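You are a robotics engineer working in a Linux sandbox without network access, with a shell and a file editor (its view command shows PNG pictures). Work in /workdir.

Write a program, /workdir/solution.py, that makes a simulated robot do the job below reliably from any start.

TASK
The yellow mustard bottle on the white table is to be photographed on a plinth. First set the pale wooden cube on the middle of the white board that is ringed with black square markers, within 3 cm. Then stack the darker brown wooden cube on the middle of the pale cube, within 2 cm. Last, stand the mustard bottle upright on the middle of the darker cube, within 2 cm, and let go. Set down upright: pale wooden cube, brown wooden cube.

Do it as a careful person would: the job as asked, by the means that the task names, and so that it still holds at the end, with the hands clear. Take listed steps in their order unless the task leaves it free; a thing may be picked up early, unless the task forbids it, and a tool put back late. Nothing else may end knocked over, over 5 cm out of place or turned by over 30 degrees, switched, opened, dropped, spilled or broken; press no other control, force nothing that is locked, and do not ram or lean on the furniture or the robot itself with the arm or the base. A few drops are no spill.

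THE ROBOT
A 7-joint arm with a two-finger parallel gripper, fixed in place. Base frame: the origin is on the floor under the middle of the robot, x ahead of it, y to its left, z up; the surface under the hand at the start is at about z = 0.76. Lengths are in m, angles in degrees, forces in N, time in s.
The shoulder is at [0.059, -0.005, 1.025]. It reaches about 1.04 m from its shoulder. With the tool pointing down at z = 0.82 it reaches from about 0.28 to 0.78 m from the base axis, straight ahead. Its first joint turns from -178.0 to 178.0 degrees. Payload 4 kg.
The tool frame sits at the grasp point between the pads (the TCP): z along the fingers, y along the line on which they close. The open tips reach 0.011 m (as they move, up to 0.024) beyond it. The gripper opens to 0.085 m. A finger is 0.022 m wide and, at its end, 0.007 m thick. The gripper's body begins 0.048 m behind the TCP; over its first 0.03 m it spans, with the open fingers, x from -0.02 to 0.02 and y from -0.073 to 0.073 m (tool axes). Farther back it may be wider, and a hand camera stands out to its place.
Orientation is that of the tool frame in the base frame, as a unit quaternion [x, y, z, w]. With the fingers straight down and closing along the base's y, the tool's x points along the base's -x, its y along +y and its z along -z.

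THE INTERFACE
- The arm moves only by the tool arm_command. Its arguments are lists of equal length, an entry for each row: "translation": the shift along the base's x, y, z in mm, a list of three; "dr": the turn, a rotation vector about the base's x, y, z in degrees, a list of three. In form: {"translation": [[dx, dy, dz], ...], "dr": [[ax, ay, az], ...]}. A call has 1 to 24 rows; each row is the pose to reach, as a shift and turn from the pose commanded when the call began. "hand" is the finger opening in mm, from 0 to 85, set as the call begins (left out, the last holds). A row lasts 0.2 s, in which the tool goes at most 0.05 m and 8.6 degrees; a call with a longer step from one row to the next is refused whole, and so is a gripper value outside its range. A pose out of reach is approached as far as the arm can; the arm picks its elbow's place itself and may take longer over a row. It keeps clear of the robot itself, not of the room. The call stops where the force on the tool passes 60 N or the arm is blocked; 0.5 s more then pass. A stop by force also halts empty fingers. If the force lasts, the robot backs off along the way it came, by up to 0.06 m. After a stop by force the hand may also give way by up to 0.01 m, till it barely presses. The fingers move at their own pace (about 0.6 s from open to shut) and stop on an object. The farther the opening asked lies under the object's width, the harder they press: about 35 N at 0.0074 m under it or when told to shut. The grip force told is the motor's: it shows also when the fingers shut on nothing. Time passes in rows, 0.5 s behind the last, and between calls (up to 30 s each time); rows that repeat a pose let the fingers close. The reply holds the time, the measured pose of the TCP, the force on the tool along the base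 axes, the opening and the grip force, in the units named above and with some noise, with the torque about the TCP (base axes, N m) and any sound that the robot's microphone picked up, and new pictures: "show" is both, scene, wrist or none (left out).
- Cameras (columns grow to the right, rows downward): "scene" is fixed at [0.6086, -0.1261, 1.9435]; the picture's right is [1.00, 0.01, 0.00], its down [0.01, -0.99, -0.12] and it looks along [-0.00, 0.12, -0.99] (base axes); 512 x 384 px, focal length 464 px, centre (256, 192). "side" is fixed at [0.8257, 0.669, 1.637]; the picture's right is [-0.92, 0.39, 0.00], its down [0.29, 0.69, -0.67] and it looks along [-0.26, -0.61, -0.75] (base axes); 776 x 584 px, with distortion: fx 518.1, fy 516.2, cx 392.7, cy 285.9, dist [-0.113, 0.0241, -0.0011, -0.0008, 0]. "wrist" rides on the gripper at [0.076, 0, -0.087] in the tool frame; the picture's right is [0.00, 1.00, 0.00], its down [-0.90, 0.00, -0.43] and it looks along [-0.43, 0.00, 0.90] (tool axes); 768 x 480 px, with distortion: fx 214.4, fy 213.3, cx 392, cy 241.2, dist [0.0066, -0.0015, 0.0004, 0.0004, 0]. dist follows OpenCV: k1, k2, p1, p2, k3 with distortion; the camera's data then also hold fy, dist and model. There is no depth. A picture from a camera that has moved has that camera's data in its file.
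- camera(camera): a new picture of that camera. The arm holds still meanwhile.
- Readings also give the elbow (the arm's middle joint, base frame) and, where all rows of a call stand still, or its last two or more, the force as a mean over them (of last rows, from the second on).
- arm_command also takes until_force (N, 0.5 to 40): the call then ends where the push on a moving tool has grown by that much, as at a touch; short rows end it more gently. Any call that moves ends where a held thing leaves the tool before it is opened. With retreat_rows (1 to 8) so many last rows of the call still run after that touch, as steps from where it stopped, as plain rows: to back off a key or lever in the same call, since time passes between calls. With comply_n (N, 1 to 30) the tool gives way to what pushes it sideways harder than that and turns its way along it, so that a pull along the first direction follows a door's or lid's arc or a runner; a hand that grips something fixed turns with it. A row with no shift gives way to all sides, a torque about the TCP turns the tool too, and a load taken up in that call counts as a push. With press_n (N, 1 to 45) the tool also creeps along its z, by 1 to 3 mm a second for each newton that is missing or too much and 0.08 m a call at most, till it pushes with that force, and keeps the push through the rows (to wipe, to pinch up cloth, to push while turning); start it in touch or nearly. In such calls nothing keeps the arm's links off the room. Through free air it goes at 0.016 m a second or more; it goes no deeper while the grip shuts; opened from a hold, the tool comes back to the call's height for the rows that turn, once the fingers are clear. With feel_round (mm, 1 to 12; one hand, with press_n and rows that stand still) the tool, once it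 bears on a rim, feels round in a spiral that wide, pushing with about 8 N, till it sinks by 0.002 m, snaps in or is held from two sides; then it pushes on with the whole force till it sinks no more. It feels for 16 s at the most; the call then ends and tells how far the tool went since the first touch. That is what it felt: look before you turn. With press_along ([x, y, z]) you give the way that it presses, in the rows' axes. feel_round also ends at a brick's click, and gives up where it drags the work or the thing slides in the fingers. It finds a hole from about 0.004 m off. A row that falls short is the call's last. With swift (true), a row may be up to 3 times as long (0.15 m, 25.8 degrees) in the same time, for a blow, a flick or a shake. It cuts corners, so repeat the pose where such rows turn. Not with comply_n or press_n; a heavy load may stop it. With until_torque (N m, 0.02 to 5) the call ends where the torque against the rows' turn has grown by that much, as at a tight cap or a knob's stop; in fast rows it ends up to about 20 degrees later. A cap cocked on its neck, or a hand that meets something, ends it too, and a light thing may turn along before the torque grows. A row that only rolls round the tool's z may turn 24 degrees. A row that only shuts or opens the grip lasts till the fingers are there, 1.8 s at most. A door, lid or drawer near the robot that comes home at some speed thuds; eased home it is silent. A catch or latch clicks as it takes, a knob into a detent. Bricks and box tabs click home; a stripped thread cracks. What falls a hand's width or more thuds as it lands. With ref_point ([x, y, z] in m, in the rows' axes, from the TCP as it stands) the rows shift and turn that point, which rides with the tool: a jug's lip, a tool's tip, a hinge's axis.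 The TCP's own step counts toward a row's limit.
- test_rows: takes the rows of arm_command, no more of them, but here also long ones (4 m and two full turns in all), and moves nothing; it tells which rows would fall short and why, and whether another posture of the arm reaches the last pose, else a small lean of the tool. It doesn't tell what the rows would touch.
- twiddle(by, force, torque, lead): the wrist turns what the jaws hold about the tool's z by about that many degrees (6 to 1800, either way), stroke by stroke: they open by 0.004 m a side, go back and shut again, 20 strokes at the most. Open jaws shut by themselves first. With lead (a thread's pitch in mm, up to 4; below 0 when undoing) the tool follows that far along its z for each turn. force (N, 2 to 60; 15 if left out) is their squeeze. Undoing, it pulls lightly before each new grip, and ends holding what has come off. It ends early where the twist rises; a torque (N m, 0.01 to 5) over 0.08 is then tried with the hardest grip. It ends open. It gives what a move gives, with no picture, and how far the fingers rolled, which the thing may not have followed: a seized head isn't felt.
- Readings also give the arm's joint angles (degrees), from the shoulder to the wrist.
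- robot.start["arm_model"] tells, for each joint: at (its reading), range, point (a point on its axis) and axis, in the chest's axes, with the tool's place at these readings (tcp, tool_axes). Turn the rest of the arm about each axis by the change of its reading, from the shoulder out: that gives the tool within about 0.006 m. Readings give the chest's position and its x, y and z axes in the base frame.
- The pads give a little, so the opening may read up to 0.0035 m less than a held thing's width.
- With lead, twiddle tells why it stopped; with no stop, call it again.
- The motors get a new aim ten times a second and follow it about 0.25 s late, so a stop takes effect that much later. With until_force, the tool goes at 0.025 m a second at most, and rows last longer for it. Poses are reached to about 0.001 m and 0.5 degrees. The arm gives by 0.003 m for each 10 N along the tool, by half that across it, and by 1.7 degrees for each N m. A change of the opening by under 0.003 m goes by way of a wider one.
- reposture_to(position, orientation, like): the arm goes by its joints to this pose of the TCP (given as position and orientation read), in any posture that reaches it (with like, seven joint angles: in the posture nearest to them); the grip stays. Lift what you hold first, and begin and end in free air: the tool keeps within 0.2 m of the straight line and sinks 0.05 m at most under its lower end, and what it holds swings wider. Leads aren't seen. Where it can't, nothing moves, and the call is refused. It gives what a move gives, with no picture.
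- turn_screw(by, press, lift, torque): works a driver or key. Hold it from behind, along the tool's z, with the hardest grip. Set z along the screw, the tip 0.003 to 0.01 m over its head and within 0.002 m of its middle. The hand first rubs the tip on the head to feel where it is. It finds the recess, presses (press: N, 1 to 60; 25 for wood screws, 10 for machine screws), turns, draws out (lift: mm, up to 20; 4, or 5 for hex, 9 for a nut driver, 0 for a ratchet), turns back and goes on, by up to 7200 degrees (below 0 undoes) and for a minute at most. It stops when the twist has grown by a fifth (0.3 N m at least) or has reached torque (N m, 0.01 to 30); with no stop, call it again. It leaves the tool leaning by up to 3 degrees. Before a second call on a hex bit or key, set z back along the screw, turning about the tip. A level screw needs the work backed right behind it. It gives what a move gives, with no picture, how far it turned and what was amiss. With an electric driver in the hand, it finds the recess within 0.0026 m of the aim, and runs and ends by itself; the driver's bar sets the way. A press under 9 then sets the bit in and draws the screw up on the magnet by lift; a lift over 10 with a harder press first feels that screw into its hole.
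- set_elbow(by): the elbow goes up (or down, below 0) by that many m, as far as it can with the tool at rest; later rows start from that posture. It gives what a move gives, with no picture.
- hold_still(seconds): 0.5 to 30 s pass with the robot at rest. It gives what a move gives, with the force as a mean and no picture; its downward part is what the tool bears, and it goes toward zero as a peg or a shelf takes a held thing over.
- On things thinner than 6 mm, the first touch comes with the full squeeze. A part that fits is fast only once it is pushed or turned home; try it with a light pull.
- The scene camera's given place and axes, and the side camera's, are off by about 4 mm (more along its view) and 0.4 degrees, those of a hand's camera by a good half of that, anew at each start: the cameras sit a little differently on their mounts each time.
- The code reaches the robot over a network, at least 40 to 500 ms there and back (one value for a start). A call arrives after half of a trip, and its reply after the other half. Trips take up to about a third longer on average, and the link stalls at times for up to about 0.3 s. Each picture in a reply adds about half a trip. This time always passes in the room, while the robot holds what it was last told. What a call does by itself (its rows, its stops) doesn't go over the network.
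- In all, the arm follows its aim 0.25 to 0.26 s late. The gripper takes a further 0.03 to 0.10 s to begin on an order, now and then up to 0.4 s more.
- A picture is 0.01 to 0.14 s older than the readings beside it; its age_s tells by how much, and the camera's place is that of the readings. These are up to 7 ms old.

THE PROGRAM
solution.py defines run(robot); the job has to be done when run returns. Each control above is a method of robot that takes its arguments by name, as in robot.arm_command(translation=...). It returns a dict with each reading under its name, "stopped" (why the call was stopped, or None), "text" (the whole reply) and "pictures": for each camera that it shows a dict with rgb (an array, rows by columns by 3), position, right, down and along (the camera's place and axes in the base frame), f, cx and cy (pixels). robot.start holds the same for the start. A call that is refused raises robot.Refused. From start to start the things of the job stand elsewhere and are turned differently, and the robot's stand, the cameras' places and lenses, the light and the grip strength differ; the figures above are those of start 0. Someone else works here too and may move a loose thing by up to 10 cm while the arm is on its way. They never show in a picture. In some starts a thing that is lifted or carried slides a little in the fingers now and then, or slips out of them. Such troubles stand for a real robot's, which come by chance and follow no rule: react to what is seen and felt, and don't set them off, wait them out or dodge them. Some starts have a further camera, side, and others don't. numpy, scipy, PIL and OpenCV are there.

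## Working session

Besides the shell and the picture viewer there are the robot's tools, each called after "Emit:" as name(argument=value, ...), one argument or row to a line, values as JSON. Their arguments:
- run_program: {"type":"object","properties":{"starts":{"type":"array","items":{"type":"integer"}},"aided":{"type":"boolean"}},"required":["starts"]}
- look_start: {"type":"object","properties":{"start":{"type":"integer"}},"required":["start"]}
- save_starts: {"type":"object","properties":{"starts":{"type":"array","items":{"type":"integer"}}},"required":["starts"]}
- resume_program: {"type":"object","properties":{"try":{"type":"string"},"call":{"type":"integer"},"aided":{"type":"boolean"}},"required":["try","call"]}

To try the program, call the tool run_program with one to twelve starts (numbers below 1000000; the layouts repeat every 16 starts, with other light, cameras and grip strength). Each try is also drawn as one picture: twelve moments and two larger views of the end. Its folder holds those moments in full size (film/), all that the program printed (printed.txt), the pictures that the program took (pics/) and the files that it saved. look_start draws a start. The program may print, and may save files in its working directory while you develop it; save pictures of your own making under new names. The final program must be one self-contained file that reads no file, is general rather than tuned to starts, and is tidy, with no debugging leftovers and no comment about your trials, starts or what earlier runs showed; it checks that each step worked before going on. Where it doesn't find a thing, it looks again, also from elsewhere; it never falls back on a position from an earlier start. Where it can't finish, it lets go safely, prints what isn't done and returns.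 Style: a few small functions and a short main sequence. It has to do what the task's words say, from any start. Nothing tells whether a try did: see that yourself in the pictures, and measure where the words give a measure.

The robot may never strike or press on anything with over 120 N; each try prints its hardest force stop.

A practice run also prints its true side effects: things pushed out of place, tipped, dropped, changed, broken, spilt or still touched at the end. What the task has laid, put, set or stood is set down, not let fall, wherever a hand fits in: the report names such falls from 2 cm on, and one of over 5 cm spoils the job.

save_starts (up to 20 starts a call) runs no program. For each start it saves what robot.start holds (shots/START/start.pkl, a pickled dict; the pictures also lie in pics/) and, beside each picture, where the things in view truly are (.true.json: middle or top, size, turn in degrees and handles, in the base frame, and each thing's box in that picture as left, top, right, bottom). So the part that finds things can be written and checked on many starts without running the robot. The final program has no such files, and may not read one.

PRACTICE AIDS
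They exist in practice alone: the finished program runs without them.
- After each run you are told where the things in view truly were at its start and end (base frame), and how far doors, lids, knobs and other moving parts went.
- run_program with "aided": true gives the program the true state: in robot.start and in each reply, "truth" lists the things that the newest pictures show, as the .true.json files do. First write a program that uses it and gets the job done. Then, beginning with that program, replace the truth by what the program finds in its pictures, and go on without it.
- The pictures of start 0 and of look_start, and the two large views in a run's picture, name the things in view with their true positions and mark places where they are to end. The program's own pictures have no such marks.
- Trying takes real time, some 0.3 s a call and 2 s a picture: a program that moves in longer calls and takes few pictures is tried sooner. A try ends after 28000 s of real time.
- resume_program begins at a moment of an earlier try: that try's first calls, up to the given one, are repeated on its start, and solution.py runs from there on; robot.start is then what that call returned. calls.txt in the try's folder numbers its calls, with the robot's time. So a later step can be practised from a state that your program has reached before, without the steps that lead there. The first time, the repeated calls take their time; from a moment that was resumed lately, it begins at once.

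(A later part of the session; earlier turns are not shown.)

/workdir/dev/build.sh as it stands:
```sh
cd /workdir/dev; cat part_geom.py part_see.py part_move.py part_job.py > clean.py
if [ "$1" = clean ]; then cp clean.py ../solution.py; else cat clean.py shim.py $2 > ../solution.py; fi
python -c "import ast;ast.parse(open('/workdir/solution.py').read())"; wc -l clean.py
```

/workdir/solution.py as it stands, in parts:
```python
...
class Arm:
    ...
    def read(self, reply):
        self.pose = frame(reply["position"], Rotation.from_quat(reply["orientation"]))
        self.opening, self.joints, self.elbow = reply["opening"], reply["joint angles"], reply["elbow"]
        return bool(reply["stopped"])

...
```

```bash
cd /workdir && sh dev/build.sh clean && wc -l solution.py && grep -n "truth\|open(\|pickle\|import" solution.py; sed -n 1,330p solution.py
```

```text
868 clean.py
868 solution.py
7:import contextlib
8:import itertools
10:import cv2
11:import numpy as np
12:from scipy import ndimage
13:from scipy.linalg import block_diag
14:from scipy.spatial.distance import cdist
15:from scipy.spatial.transform import Rotation
"""Stack the pale cube, the dark cube and the mustard bottle on the middle of the marker board.

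The hand camera finds each thing by fitting a model of its shape to its outline. Every round
surveys the table and does the first step that is still open, so a thing that was moved or
has slipped is simply found and fetched again. Poses are 4 x 4 matrices in the base frame.
"""
import contextlib
import itertools

import cv2
import numpy as np
from scipy import ndimage
from scipy.linalg import block_diag
from scipy.spatial.distance import cdist
from scipy.spatial.transform import Rotation

UP = np.array([0.0, 0.0, 1.0])
NOMINAL_LEVEL = 0.7615  # between the table's top and that of the thin board
MARKER_SIDE = 0.06
MARKERS = np.array([(0.1057 * (i - 2), 0.1246 * (j - 2.5)) for i in range(5) for j in range(6)
                    if i in (0, 4) or j in (0, 5)])
ORDER = ("pale cube", "dark cube", "bottle")
PALE, DARK, BOTTLE = ORDER
CAN = "can"
BASE = {DARK: PALE, BOTTLE: DARK}
HEIGHT = {PALE: 0.064, DARK: 0.060, BOTTLE: 0.160, CAN: 0.102}
WIDTH = {PALE: 0.060, DARK: 0.058, BOTTLE: 0.054, CAN: 0.067}
COLOUR = {PALE: "wood", DARK: "wood", BOTTLE: "yellow", CAN: "red"}


# ---------------------------------------------------------------- geometry

def frame(position, rotation=None):
    pose = np.eye(4)
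    pose[:3, 3] = position
    if rotation is not None:
        pose[:3, :3] = rotation.as_matrix()
    return pose


def turn(axes, *degrees):
    return Rotation.from_euler(axes, np.squeeze(degrees), degrees=True)


def apply(pose, points):
    return np.asarray(points) @ pose[:3, :3].T + pose[:3, 3]


def raised(pose, height):
    return frame(UP * height) @ pose


def wrap(angle, period=360):
    return (angle + period / 2) % period - period / 2


def heading(pose):
    return np.degrees(np.arctan2(pose[1, 0], pose[0, 0]))


def upright(pose, z):
    """The pose stood straight, with its middle at the height z."""
    return frame([*pose[:2, 3], z], turn("z", heading(pose)))


def apart(a, b):
    """Level distance between two poses."""
    return np.linalg.norm(a[:2, 3] - b[:2, 3])


def difference(a, b):
    """Shift and rotation vector (degrees) that take pose a to pose b."""
    return b[:3, 3] - a[:3, 3], Rotation.from_matrix(b[:3, :3] @ a[:3, :3].T).as_rotvec(degrees=True)


def faces(name):
    """Points on the top and bottom of a cube."""
    steps = np.linspace(-0.5, 0.5, 5) * WIDTH[name]
    return np.array(list(itertools.product(steps, steps, (-HEIGHT[name] / 2, HEIGHT[name] / 2))))


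def rings(name, profile, squareness=2.0):
    """Points on level rings, each given as (height, half length, half width)."""
    angle = np.linspace(0, 2 * np.pi, 24, endpoint=False)
    x, y = (np.sign(v) * abs(v) ** (2 / squareness) for v in (np.cos(angle), np.sin(angle)))
    return np.vstack([np.c_[a * x, b * y, np.full(24, z - HEIGHT[name] / 2)] for z, a, b in profile])


# Each thing as convex parts, about its middle.
PARTS = {
    PALE: [faces(PALE)],
    DARK: [faces(DARK)],
    CAN: [rings(CAN, [(z, 0.0335, 0.0335) for z in (0, 0.102)])],
    BOTTLE: [rings(BOTTLE, [(0.0, 0.0434, 0.024), (0.012, 0.0469, 0.0264), (0.03, 0.045, 0.0258),
                            (0.06, 0.0411, 0.023)], 2.8),
             rings(BOTTLE, [(0.06, 0.0411, 0.023), (0.08, 0.0428, 0.0243), (0.105, 0.0453, 0.0261),
                            (0.12, 0.0434, 0.0259), (0.13, 0.0405, 0.0241), (0.14, 0.0331, 0.0195)], 2.8),
             rings(BOTTLE, [(0.1497, 0.0189, 0.0189), (0.1627, 0.0189, 0.0189)]),
             rings(BOTTLE, [(0.162, 0.0121, 0.0121), (0.173, 0.0103, 0.0103), (0.1857, 0.0043, 0.0043)])],
}
POINTS = {name: np.vstack(parts) for name, parts in PARTS.items()}


# ---------------------------------------------------------------- seeing

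# The twists (m and degrees) that a standing thing may be away from where it is looked for.
ANYWHERE = np.diag([0.03, 0.03, 0.002, 0, 0, 45])[[0, 1, 2, 5]]
NEARBY = np.diag([0.006, 0.006, 0.002, 0, 0, 5])[[0, 1, 2, 5]]
PRIOR = 20
TOE, FULL = 14.0, 250  # a camera's gains scale its values plus TOE; above FULL they are overexposed
WHITE_OVER_BLACK = (4.9, 5.0, 5.15)
BRIGHT_COLOURS = np.array([(1, 1, 1), (1, 0.84, 0.69), (1, 0.88, 0.48), (1, 0.84, 0.2)])  # table, wood, two yellows
MIDDLE_TONE = 2.15  # brightness over saturation, between the two woods
YAWS = {PALE: (0, 30, 60), DARK: (0, 30, 60), BOTTLE: (0, 45, 90, 135), CAN: (0,)}


def balanced(rgb):
    """The picture with the table as the measure of white; the black hand stands in where the table is overexposed."""
    light = cv2.GaussianBlur(rgb.astype(np.float32), (0, 0), 0.6) + TOE
    least, most = light.min(2), light.max(2)
    table = np.median(light[least >= np.percentile(least, 85)], axis=0)
    hand = light[most <= np.percentile(most, 12)].mean(0) * WHITE_OVER_BLACK
    burnt = table > FULL + TOE
    white = np.where(burnt, hand * max(*(table / hand), burnt.all()), table)
    return ((rgb + TOE) / white * 1.06 - 0.06).clip(0).astype(np.float32)


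def true_colours(rgb):
    """The balanced picture, with overexposed channels filled in from the bright colour that suits the others best."""
    colours, spoilt = balanced(rgb), (rgb > FULL).any(2)
    seen, sound = colours[spoilt], rgb[spoilt] <= FULL
    scales = ((seen * sound).sum(1) + 1e-6) / (BRIGHT_COLOURS @ sound.T + 1e-6)
    models = np.minimum(scales, 1.1)[..., None] * BRIGHT_COLOURS[:, None]
    errors = np.maximum(seen - models, (models - seen) * sound).sum(2)
    errors[0] -= 0.05
    colours[spoilt] = np.maximum(seen, models[errors.argmin(0), np.arange(len(seen))] * ~sound)
    return cv2.GaussianBlur(colours, (0, 0), 0.6)


def colour_masks(hue, saturation, value):
    """Where each colour is, and where the plain background is against which its true edges show."""
    red = ndimage.binary_opening((value > 0.12) & (abs(wrap(hue)) < 14) & (saturation > 0.35))
    deep = (value > 0.28) & (abs(hue - 28) < 10) & (abs(saturation - 0.45) < 0.11)
    light = (value > 0.6) & (abs(hue - 31) < 11) & (abs(saturation - 0.3) < 0.1)
    masks = {"wood": deep | light,
             "yellow": (value > 0.28) & (abs(hue - 48) < 10) & (saturation > 0.4),
             "red": ndimage.binary_closing(ndimage.maximum_filter(red, 15) & (saturation > 0.25), iterations=3)}
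    white = (value > 0.55) & (saturation < 0.15)
    smooth = ndimage.morphological_gradient(value, 3) < 0.12
    plain = {"wood": white, "yellow": white | (value > 0.45) & (abs(hue - 26) < 10) & (saturation > 0.4),
             "red": ndimage.binary_dilation(ndimage.binary_opening(white & smooth, np.ones((9, 9))), iterations=2)}
    return {colour: ndimage.binary_fill_holes(ndimage.binary_opening(mask)) for colour, mask in masks.items()}, plain


class View:
    """A picture with its camera, split up by colour."""

    def __init__(self, picture):
        self.origin = np.array(picture["position"])
        self.axes = np.array([picture["right"], picture["down"], picture["along"]])
        self.focal = np.array([picture["f"], picture.get("fy", picture["f"])])
        self.centre = np.array([picture["cx"], picture["cy"]]) - 0.5
        lens = np.array([[self.focal[0], 0, self.centre[0]], [0, self.focal[1], self.centre[1]], [0, 0, 1]])
        rgb = cv2.undistort(true_colours(picture["rgb"]), lens, np.array(picture.get("dist", [0.0] * 5), float))
        hue, saturation, self.value = cv2.split(cv2.cvtColor(rgb, cv2.COLOR_RGB2HSV))
        self.paleness = self.value / (saturation + 1e-3)
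        self.masks, plain = colour_masks(hue, saturation, self.value)
        self.edges = {colour: edges(mask, plain[colour]) for colour, mask in self.masks.items()}

    def depth(self, point):
        return (point - self.origin) @ self.axes[2]

    def project(self, points):
        local = (points - self.origin) @ self.axes.T
        return local[..., :2] / np.maximum(local[..., 2:], 0.01) * self.focal + self.centre

    def shows(self, point):
        return self.depth(point) > 0.03 and (abs(self.project(point) - self.centre) < self.centre).all()

    def on_level(self, pixels, z):
        """Where the rays of these pixels meet the level z; not a number where they do not."""
        rays = (np.reshape(pixels, (-1, 2)) - self.centre) / self.focal @ self.axes[:2] + self.axes[2]
        reach = (z - self.origin[2]) / rays[:, 2]
        return self.origin + rays * np.where(reach > 0, reach, np.nan)[:, None]


def edges(mask, plain):
    """The pixels round a mask, and for each whether plain background lies beside it."""
    contours = cv2.findContours(mask.astype(np.uint8), cv2.RETR_EXTERNAL, cv2.CHAIN_APPROX_NONE)[0]
    pixels = np.vstack([np.zeros((0, 2), int)] + [contour[:, 0] for contour in contours if len(contour) > 12])
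    beside = ndimage.binary_dilation(plain & ~mask, np.ones((5, 5)))
    return pixels, beside[pixels[:, 1], pixels[:, 0]]


def silhouette(view, name, pose):
    """The convex outlines of a thing's parts in a view."""
    return [cv2.convexHull(view.project(apply(pose, part)).astype(np.float32))[:, 0] for part in PARTS[name]]


def outside_by(pixels, outlines):
    """Signed distance of pixels from the union of convex outlines."""
    distance = np.full(len(pixels), np.inf)
    for outline in outlines:
        sides = np.roll(outline, -1, 0) - outline
        normals = np.c_[sides[:, 1], -sides[:, 0]] / (np.linalg.norm(sides, axis=1)[:, None] + 1e-9)
        distance = np.minimum(distance, (pixels @ normals.T - (outline * normals).sum(1)).max(1))
    return distance


def covers(view, name, pose, others):
    """Outlines of the other things that may hide this one or merge with it."""
    return [outline for other, place in others.items() if view.depth(place[:3, 3]) > 0.06
            and (COLOUR[other] in (COLOUR[name], "red") or view.depth(place[:3, 3]) < view.depth(pose[:3, 3]))
            for outline in silhouette(view, other, place)]


def evidence(view, name, pose, others):
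    """The edge pixels that may belong to a thing near this pose, and how many pixels a millimetre takes there."""
    pixels, own = view.edges[COLOUR[name]]
    size = 0.001 * view.focal[0] / max(view.depth(pose[:3, 3]), 0.08)
    near = outside_by(pixels, silhouette(view, name, pose)) < 30 * size
    near &= outside_by(pixels, covers(view, name, pose, others)) > 2 + 2 * size
    keep = np.flatnonzero(near)
    stride = 1 + len(keep) // 250
    return pixels[keep[::stride]], own[keep[::stride]], size, stride


def misfit(view, name, pose, pixels, own):
    """How far edge pixels lie off the thing's outline; those that may not be its own may lie inside it."""
    distance = outside_by(pixels, silhouette(view, name, pose)) + 0.5
    return np.where(own, distance, np.maximum(distance, 0))


def confirmed(view, name, pose, others):
    """The share of a thing's uncovered outline that the view confirms, less what it contradicts."""
    pixels, own, size, stride = evidence(view, name, pose, others)
    errors, slack = misfit(view, name, pose, pixels, own), 1 + 1.5 * size
    right, wrong = own & (abs(errors) < slack), (abs(errors) >= slack) & (errors < 3 + 10 * size)
    points = view.project(apply(pose, POINTS[name])).astype(np.float32)
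    uncovered = max(np.mean(outside_by(points, covers(view, name, pose, others)) > 0), 0.5)
    return (right.sum() - wrong.sum()) * stride / (uncovered * cv2.arcLength(cv2.convexHull(points), True))


def nudged(pose, twist):
    """The pose after a shift (m) and a turn about its middle (degrees), along the base axes."""
    turned = frame(pose[:3, 3] + twist[:3], Rotation.from_rotvec(twist[3:], degrees=True))
    turned[:3, :3] = turned[:3, :3] @ pose[:3, :3]
    return turned


def fit(name, start, views, others, freedom=ANYWHERE):
    """Match a thing's outline to the views; return its pose and how much of the outline they confirm.

    The rows of freedom are the twists that the thing may have made, at their likely sizes."""
    views = [view for view in views if view.shows(start[:3, 3])]
    if not views:
        return start, -1
    amounts, probes = np.zeros(len(freedom)), 0.01 * np.vstack([np.zeros(len(freedom)), np.eye(len(freedom))])
    for tolerance in (15, 6, 2, 0.5):
        seen = [(view, *evidence(view, name, nudged(start, amounts @ freedom), others)) for view in views]
        scale = np.hstack([np.full(len(pixels), 0.7 + tolerance * size) for _, pixels, _, size, _ in seen])
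        for _ in range(3):
            poses = [nudged(start, (amounts + probe) @ freedom) for probe in probes]
            errors = np.array([np.hstack([misfit(view, name, pose, pixels, own) for view, pixels, own, *_ in seen])
                               for pose in poses])
            slopes = (errors[1:] - errors[0]) / 0.01
            weighted = slopes / (1 + (errors[0] / scale) ** 2)
            amounts -= np.linalg.solve(weighted @ slopes.T + PRIOR * np.eye(len(freedom)),
                                       weighted @ errors[0] + PRIOR * amounts)
    pose = nudged(start, amounts @ freedom)
    scores = [confirmed(view, name, pose, others) for view in views]
    return pose, (max(scores) + np.mean(scores)) / 2


def wrong_tone(name, pose, views):
    """By how much a cube's top is too dark for the pale cube, or too pale for the dark one."""
    if COLOUR[name] != "wood":
        return 0
    top = apply(pose, [(x, y, HEIGHT[name] / 2) for x in (-0.015, 0, 0.015) for y in (-0.015, 0, 0.015)])
    tones = np.hstack([ndimage.map_coordinates(view.paleness * view.masks["wood"], view.project(top).T[::-1], order=0)
                       for view in views])
    return max((np.median(tones[tones > 0]) - MIDDLE_TONE) * (-1 if name == PALE else 1), 0) if tones.any() else 1


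def spots(view, name, z, others):
    """Middles of the patches of a thing's colour that other things do not account for, on the level z."""
    mask = view.masks[COLOUR[name]].astype(np.uint8)
    for other, place in others.items():
        if COLOUR[other] == COLOUR[name] and view.depth(place[:3, 3]) > 0.06:
            cv2.fillPoly(mask, [outline.astype(np.int32) for outline in silhouette(view, other, place)], 0)
    room = cv2.distanceTransform(mask, cv2.DIST_L2, 5)
    for _ in range(8):
        _, radius, _, pixel = cv2.minMaxLoc(room)
        if radius < 2:
            return
        cv2.circle(room, pixel, int(2 * radius) + 2, 0, -1)
        spot = view.on_level(pixel, z)[0]
        if 0.007 < radius * view.depth(spot) / view.focal[0] < 0.07:
            yield spot


def guesses(name, views, heights, others):
    """Poses in which a thing may stand, with its middle at one of the heights."""
    for z in heights:
        tried = []
        for spot in itertools.chain(*(spots(view, name, z, others) for view in views)):
            if all(np.linalg.norm(spot - earlier) > 0.015 for earlier in tried):
                tried.append(spot)
                yield from (frame(spot, turn("z", yaw)) for yaw in YAWS[name])


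def find(name, views, starts, others, least):
    """The pose that suits a thing best, sought from each of the starts; None if none scores the least."""
    best, best_score = None, least
    for start in starts:
        pose, score = fit(name, start, views, others)
        score -= 2 * wrong_tone(name, pose, views)
        if score > best_score:
            best, best_score = upright(pose, start[2, 3]), score
        if best_score > 0.65:
            break
    return best


def markers(view, z):
    """Middles and directions of the black squares that a view shows on the level z."""
    found = []
    for contour in cv2.findContours((view.value < 0.55).astype(np.uint8), cv2.RETR_LIST, cv2.CHAIN_APPROX_NONE)[0]:
        points = view.on_level(contour, z)[:, :2].astype(np.float32)
        if len(points) > 20 and np.isfinite(points).all():
```

```bash
cd /workdir && sed -n 330,620p solution.py
```

```text
        if len(points) > 20 and np.isfinite(points).all():
            middle, sides, angle = cv2.minAreaRect(points * 1000)
            square = cv2.contourArea(cv2.convexHull(points * 1000)) > 0.85 * np.prod(sides)
            if square and np.allclose(np.array(sides) / 1000, MARKER_SIDE, atol=0.01):
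                found.append((middle[0] / 1000, middle[1] / 1000, angle))
    return np.reshape(found, (-1, 3))


def find_board(view, z):
    """The pose of the middle of the board's top, from the ring of markers, or None."""
    found = markers(view, z)
    if len(found) < 9:
        return None
    seen = found[:, :2] @ [1, 1j]
    ring = MARKERS @ [1, 1j]
    square = np.exp(1j * np.angle(np.exp(4j * np.radians(found[:, 2])).sum()) / 4)
    layouts = [point + way * (ring - corner) for way in (square, 1j * square) for point in seen for corner in ring]
    gaps = max((abs(layout[:, None] - seen) for layout in layouts), key=lambda gap: (gap < 0.022).sum())
    model, match = np.nonzero(gaps < 0.022)
    if len(model) < 9:
        return None
    middle, way = np.linalg.lstsq(np.c_[np.ones(len(model)), ring[model]], seen[match], rcond=None)[0]
    position = view.origin + (np.array([middle.real, middle.imag, z]) - view.origin) / abs(way)
    return frame(position, turn("z", np.degrees(np.angle(way))))



# ---------------------------------------------------------------- moving

SHOULDER = np.array([0.06, 0.0, 1.025])
UPPER_ARM, FOREARM, WRIST_TO_TOOL = 0.42, 0.314, 0.31
POLE = np.array([-0.04, 0.165])  # the upright on the robot's own stand
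OPEN = 85

# The open fingers, palm, wrist and camera as balls (x, y, z, radius) in the tool frame.
FINGER = [(0.044, 0.004, 0.011), (0.046, -0.012, 0.012), (0.05, -0.03, 0.014), (0.054, -0.05, 0.02),
          (0.052, -0.075, 0.022), (0.04, -0.1, 0.025)]
HAND = np.array([(0, side * y, z, radius) for side in (-1, 1) for y, z, radius in FINGER]
                + [(0, y, -0.068, 0.022) for y in (-0.025, 0, 0.025)]
                + [(0, 0, z, 0.048) for z in np.arange(-0.11, -0.33, -0.03)]
                + [(0.08, 0, -0.1, 0.025), (0.065, 0, -0.18, 0.04)])


def bearing(pose):
    return np.degrees(np.arctan2(pose[1, 3] - SHOULDER[1], pose[0, 3] - SHOULDER[0]))


def tool(position, azimuth, tilt):
    """The tool with its fingers tilted from straight down towards an azimuth, and the camera on top."""
    return frame(position, turn("ZYX", azimuth, -tilt, 180))


def facing(pose):
    """The tool's azimuth, counted on from its bearing so that the wrist never winds up."""
    return bearing(pose) + wrap(np.degrees(np.arctan2(pose[0, 1], -pose[1, 1])) - bearing(pose))


def coordinates(way):
    """Tool poses as rows of position, azimuth and tilt, and the way covered at each; 2 degrees count as 1 cm."""
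    rows = np.array([np.r_[pose[:3, 3], facing(pose), difference(np.eye(4), tool(0, facing(pose), 0).T @ pose)[1]]
                     for pose in way])
    steps = np.diff(rows, axis=0)
    lengths = np.maximum(np.linalg.norm(steps[:, :3], axis=1), np.linalg.norm(steps[:, 3:], axis=1) / 200)
    return rows, np.r_[0, np.cumsum(lengths + 1e-9)]


def length(way):
    return coordinates(way)[1][-1]


def along(way, shares):
    """The tool's poses at these shares of a way."""
    rows, covered = coordinates(way)
    rows = np.transpose([np.interp(shares * covered[-1], covered, column) for column in rows.T])
    return [tool(row[:3], row[3], 0) @ frame(0, Rotation.from_rotvec(row[4:], degrees=True)) for row in rows]


def evenly(way):
    return along(way, np.linspace(0, 1, int(length(way) / 0.015) + 2))


def in_reach(pose):
    """Whether the arm gets there without stretching out or folding back over its shoulder."""
    wrist = pose[:3, 3] - WRIST_TO_TOOL * pose[:3, 2] - SHOULDER
    distance = np.linalg.norm(wrist)
    if not 0.28 < distance < 0.718:
        return False
    spread = np.arccos((UPPER_ARM ** 2 + distance ** 2 - FOREARM ** 2) / (2 * UPPER_ARM * distance))
    return np.arcsin(wrist[2] / distance) + spread < np.radians(86)


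def clearance(pose, obstacles):
    """The gap between the hand and the obstacles, which are the tops of columns."""
    balls = apply(pose, HAND[:, :3])
    gaps = np.hypot(cdist(balls[:, :2], obstacles[:, :2]), np.maximum(balls[:, 2:] - obstacles[:, 2], 0))
    return (gaps - HAND[:, 3:]).min()


def lift_needed(pose, balls, obstacles, margin):
    """How far balls that ride with the tool must rise to pass over the obstacles."""
    middles = apply(pose, balls[:, :3])
    room = (balls[:, 3:] + margin) ** 2 - cdist(middles[:, :2], obstacles[:, :2], "sqeuclidean")
    return np.where(room > 0, obstacles[:, 2] + np.sqrt(abs(room)) - middles[:, 2:], 0).max(initial=0)


class Arm:
    """The robot, with its newest readings."""

    def __init__(self, robot):
        self.robot = robot
        self.read(robot.start)

    def read(self, reply):
        self.pose = frame(reply["position"], Rotation.from_quat(reply["orientation"]))
        self.opening, self.joints, self.elbow = reply["opening"], reply["joint angles"], reply["elbow"]
        return bool(reply["stopped"])

    def rows(self, poses):
        steps = [difference(self.pose, pose) for pose in poses]
        return {"translation": [(1000 * shift).tolist() for shift, _ in steps],
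                "dr": [spin.tolist() for _, spin in steps]}

    def can_follow(self, way):
        poses = along([self.pose, *way], np.linspace(0, 1, 25)[1:])
        return "would fall short" not in self.robot.test_rows(**self.rows(poses))

    def move(self, way, pace=0.03, **options):
        """Follow a way, easing in and out, at about pace metres a row; tell whether the move was stopped."""
        way = [self.pose, *way]
        count = int(1.3 * length(way) / pace) + 2
        speeds = np.minimum(np.minimum(np.arange(count), np.arange(count)[::-1]) + 1, max(count / 5, 1))
        poses = np.array(along(way, np.cumsum(speeds) / speeds.sum()))
        return any(self.read(self.robot.arm_command(**self.rows(part), **options))
                   for part in np.array_split(poses, -(-count // 24)))

    def grip(self, opening):
        self.read(self.robot.arm_command(**self.rows([self.pose] * 4), hand=opening))

    def look(self):
        return View(self.robot.camera(camera="wrist")["pictures"]["wrist"])

    def mind_pole(self):
        """Swing the elbow up and away if the upper arm is nearing the pole."""
        if np.linalg.norm(np.linspace(SHOULDER, self.elbow)[:, :2] - POLE, axis=1).min() < 0.15:
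            self.read(self.robot.set_elbow(by=0.3))

    def untwist(self, pose):
        """If the arm is twisted, take it to a pose in free air with its elbow up and its wrist straight."""
        for height in (0, 0.01, 0.02, 0.03):
            if (np.abs(self.joints[2::2]) < (30, 45, 90)).all():
                return
            with contextlib.suppress(self.robot.Refused):
                self.read(self.robot.reposture_to(
                    position=raised(pose, height)[:3, 3].tolist(), like=[bearing(pose), 10, 0, 85, 0, 70, 0],
                    orientation=Rotation.from_matrix(pose[:3, :3]).as_quat().tolist()))


# ---------------------------------------------------------------- the scene

TOLERANCE = {PALE: 0.022, DARK: 0.014, BOTTLE: 0.014}  # what the task allows, less the error of seeing
POSTS = ((0.58, 28), (0.46, 8))  # reach and tilt of the tool for a survey
BOARD_SPOTS = [(x, y, 0) for x in (-0.2, -0.1, 0.1, 0.2) for y in (-0.2, 0, 0.2)]


class Stuck(Exception):
    """The job cannot go on; the message says why."""


class Scene:
    """What the pictures have shown of the table so far."""

    def __init__(self, pictures):
        self.level, self.board, self.things, self.set_down = NOMINAL_LEVEL, None, {}, set()
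        views = [View(picture) for picture in pictures.values()]
        squares = np.vstack([markers(view, self.level) for view in views])
        self.ahead = bearing(frame(np.median(squares, axis=0))) if len(squares) else 0.0
        self.locate(CAN, views, least=0.08)

    def others(self, name):
        return {other: pose for other, pose in self.things.items() if other != name}

    def obstacles(self, but=None):
        return np.vstack([np.zeros(3)] + [apply(pose, POINTS[name]) for name, pose in self.others(but).items()])

    def on_table(self, name, pose):
        return upright(pose, self.level + HEIGHT[name] / 2)

    def stacked_height(self, name):
        """The height of a thing's middle in the finished stack."""
        if name not in BASE:
            return self.level + HEIGHT[name] / 2
        return self.stacked_height(BASE[name]) + (HEIGHT[BASE[name]] + HEIGHT[name]) / 2

    def goal(self, name):
        return upright(self.things[BASE[name]] if name in BASE else self.board, self.stacked_height(name))

    def is_stacked(self, name):
        return name in BASE and self.things[name][2, 3] > self.stacked_height(name) - 0.02

    def is_done(self, name):
        return (name in self.set_down and apart(self.things[name], self.goal(name)) < TOLERANCE[name]
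                and (name not in BASE or self.is_stacked(name) and self.is_done(BASE[name])))

    def locate_board(self, views):
        for view in views:
            board = find_board(view, self.level)
            if board is not None:
                self.board, self.ahead = board, bearing(board)
                if abs(board[2, 3] - self.level) > 0.015:
                    self.level = board[2, 3]
                return True
        return False

    def locate(self, name, views, heights=None, least=0.25):
        """Find a thing where it was last, or anywhere on the table or the stack; tell whether it is there."""
        heights = heights or {self.level + HEIGHT[name] / 2, self.stacked_height(name)}
        last = [self.things[name]] if name in self.things else []
        others = self.others(name)
        pose = find(name, views, itertools.chain(last, guesses(name, views, heights, others)), others, least)
        if pose is not None:
            self.things[name] = pose
        return pose is not None

    def follow(self, name, view, least=0.25):
        """Find a thing again, which may have been pushed along its level."""
        return self.locate(name, [view], [self.things[name][2, 3]], least)

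    def locate_under(self, upper, views):
        """Find the partly hidden cube on which a thing stands."""
        name = BASE[upper]
        start = self.things.get(name, self.things[upper])
        start = upright(start if apart(start, self.things[upper]) < 0.03 else self.things[upper],
                        self.stacked_height(name))
        self.things[name] = upright(fit(name, start, views, self.others(name), NEARBY)[0], start[2, 3])

    def update(self, views, missing):
        """Find what is missing, from the top of the stack down, and return what is missing still."""
        missing = set(missing)
        if self.locate_board(views):
            missing.discard("board")
        self.locate(CAN, views, least=0.08)
        for name in reversed(ORDER):
            if name in missing and self.locate(name, views):
                missing.discard(name)
                while self.is_stacked(name):
                    self.locate_under(name, views)
                    name = BASE[name]
                    missing.discard(name)
        return missing


def post(scene, azimuth, reach, tilt):
    azimuth = np.clip(azimuth, -85, 85)
    return tool(np.r_[SHOULDER[:2], scene.level + 0.36] + turn("z", azimuth).apply([reach, 0, 0]), azimuth, tilt)


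def travel(arm, scene, target):
    """Take the empty hand to a pose, over whatever stands in between; rise and wait there if it is stopped."""
    obstacles = scene.obstacles()
    way = [raised(pose, lift_needed(pose, HAND, obstacles, 0.02)) for pose in evenly([arm.pose, target])[1:-1]]
    for leg in np.array_split(np.array([*way, target]), len(way) // 7 + 1):
        if arm.move(leg):
            arm.move([raised(arm.pose, 0.08)], pace=0.015)
            return
        arm.mind_pole()


def survey(arm, scene):
    """Look over the table, and from further places as long as something is missing."""
    missing = {"board", *ORDER}
    for swing in (0, -30, 30, -60, 60):
        azimuth, views = scene.ahead + swing, []
        for reach, tilt in POSTS:
            travel(arm, scene, post(scene, azimuth, reach, tilt))
            views.append(arm.look())
        missing = scene.update(views, missing)
        if not missing:
            return
    raise Stuck("I cannot find the " + " or the ".join(sorted(missing)) + ".")


# ---------------------------------------------------------------- planning

CARRY_HEIGHT = 0.055
HAND_ROOM = 0.15
# Tilts of the tool (the best first), sides to come from, and the grasp point's place above and back from the middle.
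CUBE_GRASP = (35, 25, 45, 15, 55, 0, 65), (0, 90, 180, 270), 0.0, 0.014
BOTTLE_GRASP = (60, 70, 50), (0, 180), 0.025, 0.008


def hover(name, grasp):
```

```bash
cd /workdir && sed -n 620,900p solution.py
```

```text
def hover(name, grasp):
    """The pose from which the hand comes to a grasp, with its tips above the thing's top."""
    return raised(grasp @ frame([0, 0, -0.06]), 0.07 if name == BOTTLE else 0.03)


def grasps(name, pose):
    """Tool poses that take a thing across its width, each with a cost."""
    tilts, sides, height, back = BOTTLE_GRASP if name == BOTTLE else CUBE_GRASP
    for tilt, side in itertools.product(tilts, sides):
        grasp = tool(pose[:3, 3] + UP * height, heading(pose) + side, tilt) @ frame([0, 0, -back])
        yield grasp, abs(facing(grasp) - bearing(grasp)) / 90 + abs(tilt - tilts[0]) / 15


def crowding(name, grasp, obstacles):
    """The cost of having the open hand at a pose, and of its way in and out; infinite where it cannot be."""
    way = along([grasp, hover(name, grasp)], np.linspace(0, 1, 4))
    gap = min(clearance(pose, obstacles) for pose in way)
    return 100 * max(0.025 - gap, 0) if gap > 0.004 and all(map(in_reach, way)) else np.inf


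def options(arm, scene, name, place):
    """Grasps of a thing, each with a pose at the place in which it can be set down, and with the cost of both."""
    pose, obstacles = scene.things[name], scene.obstacles(name)
    for grasp, cost in grasps(name, pose):
        cost += crowding(name, grasp, obstacles) + min(5 * length([arm.pose, hover(name, grasp)]), 0.4)
        for swing in (0, 15, -15, 30, -30, 50, -50) if cost < np.inf else ():
            rest = frame(place[:3, 3], turn("z", heading(pose) + bearing(place) + swing - facing(grasp)))
            release = rest @ np.linalg.inv(pose) @ grasp
            yield cost + abs(swing) / 40 + crowding(name, release, obstacles), grasp, release, rest


def plan(arm, scene, name, places):
    """The best grasp of a thing and its pose at rest, for the first of the places that the arm can serve."""
    for place in places:
        for cost, grasp, release, rest in sorted(options(arm, scene, name, place), key=lambda option: option[0])[:40]:
            way = [hover(name, grasp), grasp, raised(grasp, CARRY_HEIGHT), raised(release, CARRY_HEIGHT), release]
            if cost < np.inf and arm.can_follow(way):
                return grasp, rest
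    raise Stuck(f"I see no way to move the {name}.")


def carry_way(scene, load, rest):
    """The held thing's poses on the lowest way to above its rest, round or over what stands between."""
    start, end = (load.tool_for(scene.on_table(load.name, pose)) for pose in (load.pose, rest))
    obstacles, routes, ways = scene.obstacles(load.name) + UP * (CARRY_HEIGHT - 0.035), [[start, end]], []
    middle = along([start, end], np.array([0.5]))[0]
    routes += [[start, frame(np.r_[spot[:2] - middle[:2, 3], 0]) @ middle, end]
               for spot in apply(scene.board, BOARD_SPOTS)]
    for way in map(evenly, routes):
        steps = np.arange(len(way))
        lifts = np.array([lift_needed(pose, load.balls, obstacles, min(0.005 + 0.008 * step, 0.03))
                          for pose, step in zip(way, steps)]).clip(CARRY_HEIGHT)
        for index, pose in ((0, load.pose), (-1, rest)):
            lifts[index] = max(lifts[index], pose[2, 3] - scene.on_table(load.name, pose)[2, 3] + CARRY_HEIGHT)
        lifts = (lifts - 0.03 * (abs(steps[:, None] - steps) - 1).clip(0)).max(1)
        way = [raised(pose, lift) for pose, lift in zip(way, lifts)]
        ways.append((lifts.sum() + 10 * sum(not in_reach(pose) for pose in way), way))
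    return [pose @ load.grip for pose in min(ways, key=lambda option: option[0])[1]]


def legs(way, steps):
    """Split a way into the first lift, stretches of so many steps, and one unbroken stretch in over its end."""
    last_stop = max((index for index, pose in enumerate(way) if apart(pose, way[-1]) > 0.11), default=0)
    stops = sorted({0, *range(last_stop, 1, -steps), len(way) - 1})
    return [way[start + 1:stop + 1] for start, stop in zip([-1, *stops], stops)]


def spare_places(scene, name):
    """Free places on the board for a thing, the nearest to the robot first."""
    places = [scene.on_table(name, frame(spot)) for spot in apply(scene.board, BOARD_SPOTS)]
    taken = [scene.board, *scene.things.values()]
    free = [place for place in places if all(apart(place, pose) > HAND_ROOM for pose in taken)]
    return sorted(free, key=lambda place: apart(place, frame(SHOULDER)))


def next_move(arm, scene):
    """The thing to move next and the places where it may go; what is in its way is put aside first."""
    name = next(name for name in ORDER if not scene.is_done(name))
    goal = scene.goal(name)
    hemmed_in = all(cost == np.inf for cost, *_ in options(arm, scene, name, goal))
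    for later in reversed(ORDER[ORDER.index(name) + 1:]):
        from_goal, from_thing = (apart(scene.things[later], pose) for pose in (goal, scene.things[name]))
        if scene.is_stacked(later) or from_goal < 0.085 or hemmed_in and min(from_goal, from_thing) < HAND_ROOM:
            return later, spare_places(scene, later)
    return name, [goal, *spare_places(scene, name)]


# ---------------------------------------------------------------- handling

TOUCH = 3
SLIDE_LIMIT = 0.015


class Load:
    """A thing between the fingers."""

    def __init__(self, arm, scene, name, seen):
        self.arm, self.scene, self.name, self.in_sight = arm, scene, name, True
        self.sight_error = seen[2, 3] - scene.things[name][2, 3]
        self.grip = self.first_grip = np.linalg.inv(arm.pose) @ raised(seen, -self.sight_error)
        self.balls = np.vstack([HAND, np.c_[apply(self.grip, POINTS[name]), np.full(len(POINTS[name]), 0.004)]])

    @property
    def pose(self):
        return self.arm.pose @ self.grip

    def tool_for(self, pose):
        return pose @ np.linalg.inv(self.grip)

    def is_held(self):
        return self.arm.opening > 0.012

    def is_firm(self):
        slide = (self.arm.pose @ self.first_grip - self.pose)[2, 3]
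        return self.in_sight and slide < SLIDE_LIMIT and -0.004 < self.arm.opening - WIDTH[self.name] < 0.01

    def watch(self, view):
        """See how far the thing has slid and swung in the fingers."""
        across, swing = self.arm.pose[:3, 1], 3 if self.name == BOTTLE else 1
        freedom = block_diag([0.004 * across, 0.004 * np.cross(across, UP), 0.02 * UP], [swing * across, UP])
        starts = [raised(self.arm.pose @ self.first_grip, self.sight_error - slide) for slide in (0, 0.02, 0.045)]
        pose, score = max((fit(self.name, start, [view], self.scene.others(self.name), freedom) for start in starts),
                          key=lambda match: match[1])
        self.in_sight = score > 0.04
        if self.in_sight:
            self.grip = np.linalg.inv(self.arm.pose) @ raised(pose, -self.sight_error)
        self.scene.things[self.name] = self.pose


def seen_at_rest(arm, scene, name):
    """Look at a thing until two pictures running show it in the same place."""
    for count in range(6):
        before = scene.things[name]
        if not scene.follow(name, arm.look()):
            return False
        if count and apart(before, scene.things[name]) < 0.002:
            return True
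    return False


def line_up(arm, scene, name, places):
    """Bring the hand above a thing, following it if it is moved; return the plan for it, or None."""
    grasp, rest = plan(arm, scene, name, places)
    for _ in range(5):
        travel(arm, scene, hover(name, grasp))
        if not seen_at_rest(arm, scene, name):
            return None
        grasp, rest = plan(arm, scene, name, places)
        if length([arm.pose, hover(name, grasp)]) < 0.025:
            return grasp, rest
    return None


def approach(arm, scene, name, grasp):
    """Feel the way down round a thing, looking on the way; return its pose as seen, or None if it was moved."""
    arm.move([hover(name, grasp)])
    for pose in along([hover(name, grasp), grasp], np.array([0.35, 0.65, 1])):
        touched = arm.move([pose], pace=0.005, until_force=5)
        seen, score = fit(name, scene.things[name], [arm.look()], scene.others(name), NEARBY)
        if touched or score < 0.15 or apart(seen, scene.things[name]) > 0.008:
            return None
    return seen


def pick(arm, scene, name, grasp):
    """Grip a thing; return the load, or None with the hand open and drawn back."""
    seen = approach(arm, scene, name, grasp)
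    if seen is not None:
        scene.set_down.discard(name)
        arm.grip(0)
        load = Load(arm, scene, name, seen)
        if load.is_firm():
            return load
    let_go(arm, name)
    return None


def carry(arm, scene, load, rest):
    """Carry leg by leg, watching the load and its base; return where to set it down, short of rest if need be."""
    name, planned = load.name, rest
    base = BASE.get(name) if rest[2, 3] > scene.on_table(name, rest)[2, 3] + 0.02 else None
    for leg in legs(carry_way(scene, load, rest), 5 if name == BOTTLE else 9):
        stopped = arm.move([load.tool_for(pose) for pose in leg], pace=0.025)
        if not load.is_held():
            break
        arm.mind_pole()
        view = arm.look()
        load.watch(view)
        if base and 0.06 < apart(load.pose, rest) < 0.25 and scene.follow(base, view, least=0.45):
            rest = frame(np.r_[(scene.things[base] - rest)[:2, 3], 0]) @ rest
        below = scene.on_table(name, load.pose)
        if stopped or not load.is_firm() or apart(rest, planned) > 0.02:
            if lift_needed(load.tool_for(below), load.balls, scene.obstacles(name), 0.008) == 0:
                return below
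    return rest


def set_down(arm, scene, load, rest):
    """Lower the load until it touches; tell whether it has come to its rest in the fingers."""
    for target in (rest, rest, scene.on_table(load.name, rest)):
        if not load.is_held():
            return False
        touched = (arm.move([load.tool_for(raised(target, 0.01))], pace=0.005, until_force=TOUCH)
                   or arm.move([load.tool_for(raised(target, -0.012))], pace=0.002, until_force=TOUCH))
        load.watch(arm.look())
        if touched and load.is_held() and load.pose[2, 3] - target[2, 3] < 0.012:
            return True
    return False


def let_go(arm, name):
    arm.grip(OPEN)
    arm.move([hover(name, arm.pose)], pace=0.015)


def transfer(arm, scene, name, places):
    """Make one try at moving a thing to one of the places, ending with the hand open and above it."""
    arm.untwist(arm.pose)
    grasp, rest = line_up(arm, scene, name, places) or (None, None)
    load = None if grasp is None else pick(arm, scene, name, grasp)
    if load is None:
        print(f"The {name} was not where I reached for it.")
        return
    try:
        rest = carry(arm, scene, load, rest)
    except arm.robot.Refused:
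        rest = scene.on_table(name, load.pose)
    if set_down(arm, scene, load, rest):
        scene.set_down.add(name)
        scene.things[name] = upright(load.pose, rest[2, 3])
    else:
        print(f"The {name} slipped out of the fingers.")
        scene.things[name] = scene.on_table(name, load.pose)
    let_go(arm, name)


def run(robot):
    arm, scene = Arm(robot), Scene(robot.start["pictures"])
    try:
        arm.untwist(post(scene, scene.ahead, *POSTS[0]))
        for _ in range(40):
            survey(arm, scene)
            if scene.is_done(BOTTLE):
                print("The bottle stands on the two cubes in the middle of the board.")
                return
            transfer(arm, scene, *next_move(arm, scene))
    except (Stuck, robot.Refused) as reason:
        print(reason)
    print("Not in place:", ", ".join(name for name in ORDER if not scene.is_done(name)))
```

```bash
cd /workdir && cat dev/build.sh && ls dev/part_* && for f in dev/part_*; do echo "== $f"; head -c 120 $f | head -4 | cat -A | cut -c1-80; echo ...; tail -3 $f | cat -A | cut -c1-60; done
python3 - <<'E'
import ast,re,collections
src=open('/workdir/solution.py').read()
t=ast.parse(src)
names=[]
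for n in ast.walk(t):
    if isinstance(n,(ast.FunctionDef,ast.ClassDef)): names.append(n.name)
for n in t.body:
    if isinstance(n,ast.Assign):
        for x in ast.walk(n.targets[0]):
            if isinstance(x,ast.Name): names.append(x.id)
    if isinstance(n,(ast.Import,ast.ImportFrom)):
        names+= [a.asname or a.name for a in n.names]
for nm in names:
    c=len(re.findall(r'\b'+nm+r'\b',src))
    if c<2: print('unused',nm)
for n in ast.walk(t):
    if isinstance(n,ast.FunctionDef):
        used={x.id for x in ast.walk(n) if isinstance(x,ast.Name) and isinstance(x.ctx,ast.Load)}
        st={x.id for x in ast.walk(n) if isinstance(x,ast.Name) and isinstance(x.ctx,ast.Store)}|{a.arg for a in n.args.args}
        for v in st-used-{'_','self'}: print(n.name,'unused local',v)
E
```

```text
cd /workdir/dev; cat part_geom.py part_see.py part_move.py part_job.py > clean.py
if [ "$1" = clean ]; then cp clean.py ../solution.py; else cat clean.py shim.py $2 > ../solution.py; fi
python -c "import ast;ast.parse(open('/workdir/solution.py').read())"; wc -l clean.py
dev/part_geom.py
dev/part_job.py
dev/part_move.py
dev/part_see.py
dev/part_see.v1
== dev/part_geom.py
"""Stack the pale cube, the dark cube and the mustard bottle on the middle of th
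$
The hand camera finds e
...
}$
POINTS = {name: np.vstack(parts) for name, parts in PARTS.it
$
== dev/part_job.py
$
$
# ---------------------------------------------------------------- the scene$
$
...
    except (Stuck, robot.Refused) as reason:$
        print(reason)$
    print("Not in place:", ", ".join(name for name in ORDER 
== dev/part_move.py
$
$
# ---------------------------------------------------------------- moving$
$
...
                self.read(self.robot.reposture_to($
                    position=raised(pose, height)[:3, 3].tol
                    orientation=Rotation.from_matrix(pose[:3
== dev/part_see.py
$
# ---------------------------------------------------------------- seeing$
$
# The twists (m and degrees) that a standing
...
    position = view.origin + (np.array([middle.real, middle.
    return frame(position, turn("z", np.degrees(np.angle(way
$
== dev/part_see.v1
$
# ---------------------------------------------------------------- seeing$
$
# The twists (m and degrees) that a standing
...
    position = view.origin + (np.array([middle.real, middle.
    return frame(position, turn("z", np.degrees(np.angle(way
$
unused run
```

```bash
cd /workdir && sed -i '${/^$/d}' dev/part_see.py && sh dev/build.sh clean && cp solution.py dev/final_v2.py && python3 - <<'E'
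import re
s=open('/workdir/solution.py').read()
print(len(re.findall(r'\n\n\n\n',s)), max(map(len,s.splitlines())))
E
md5sum solution.py
```

```text
867 clean.py
0 118
5b664d6080b97f50d14fd51ec2eba789  solution.py
```

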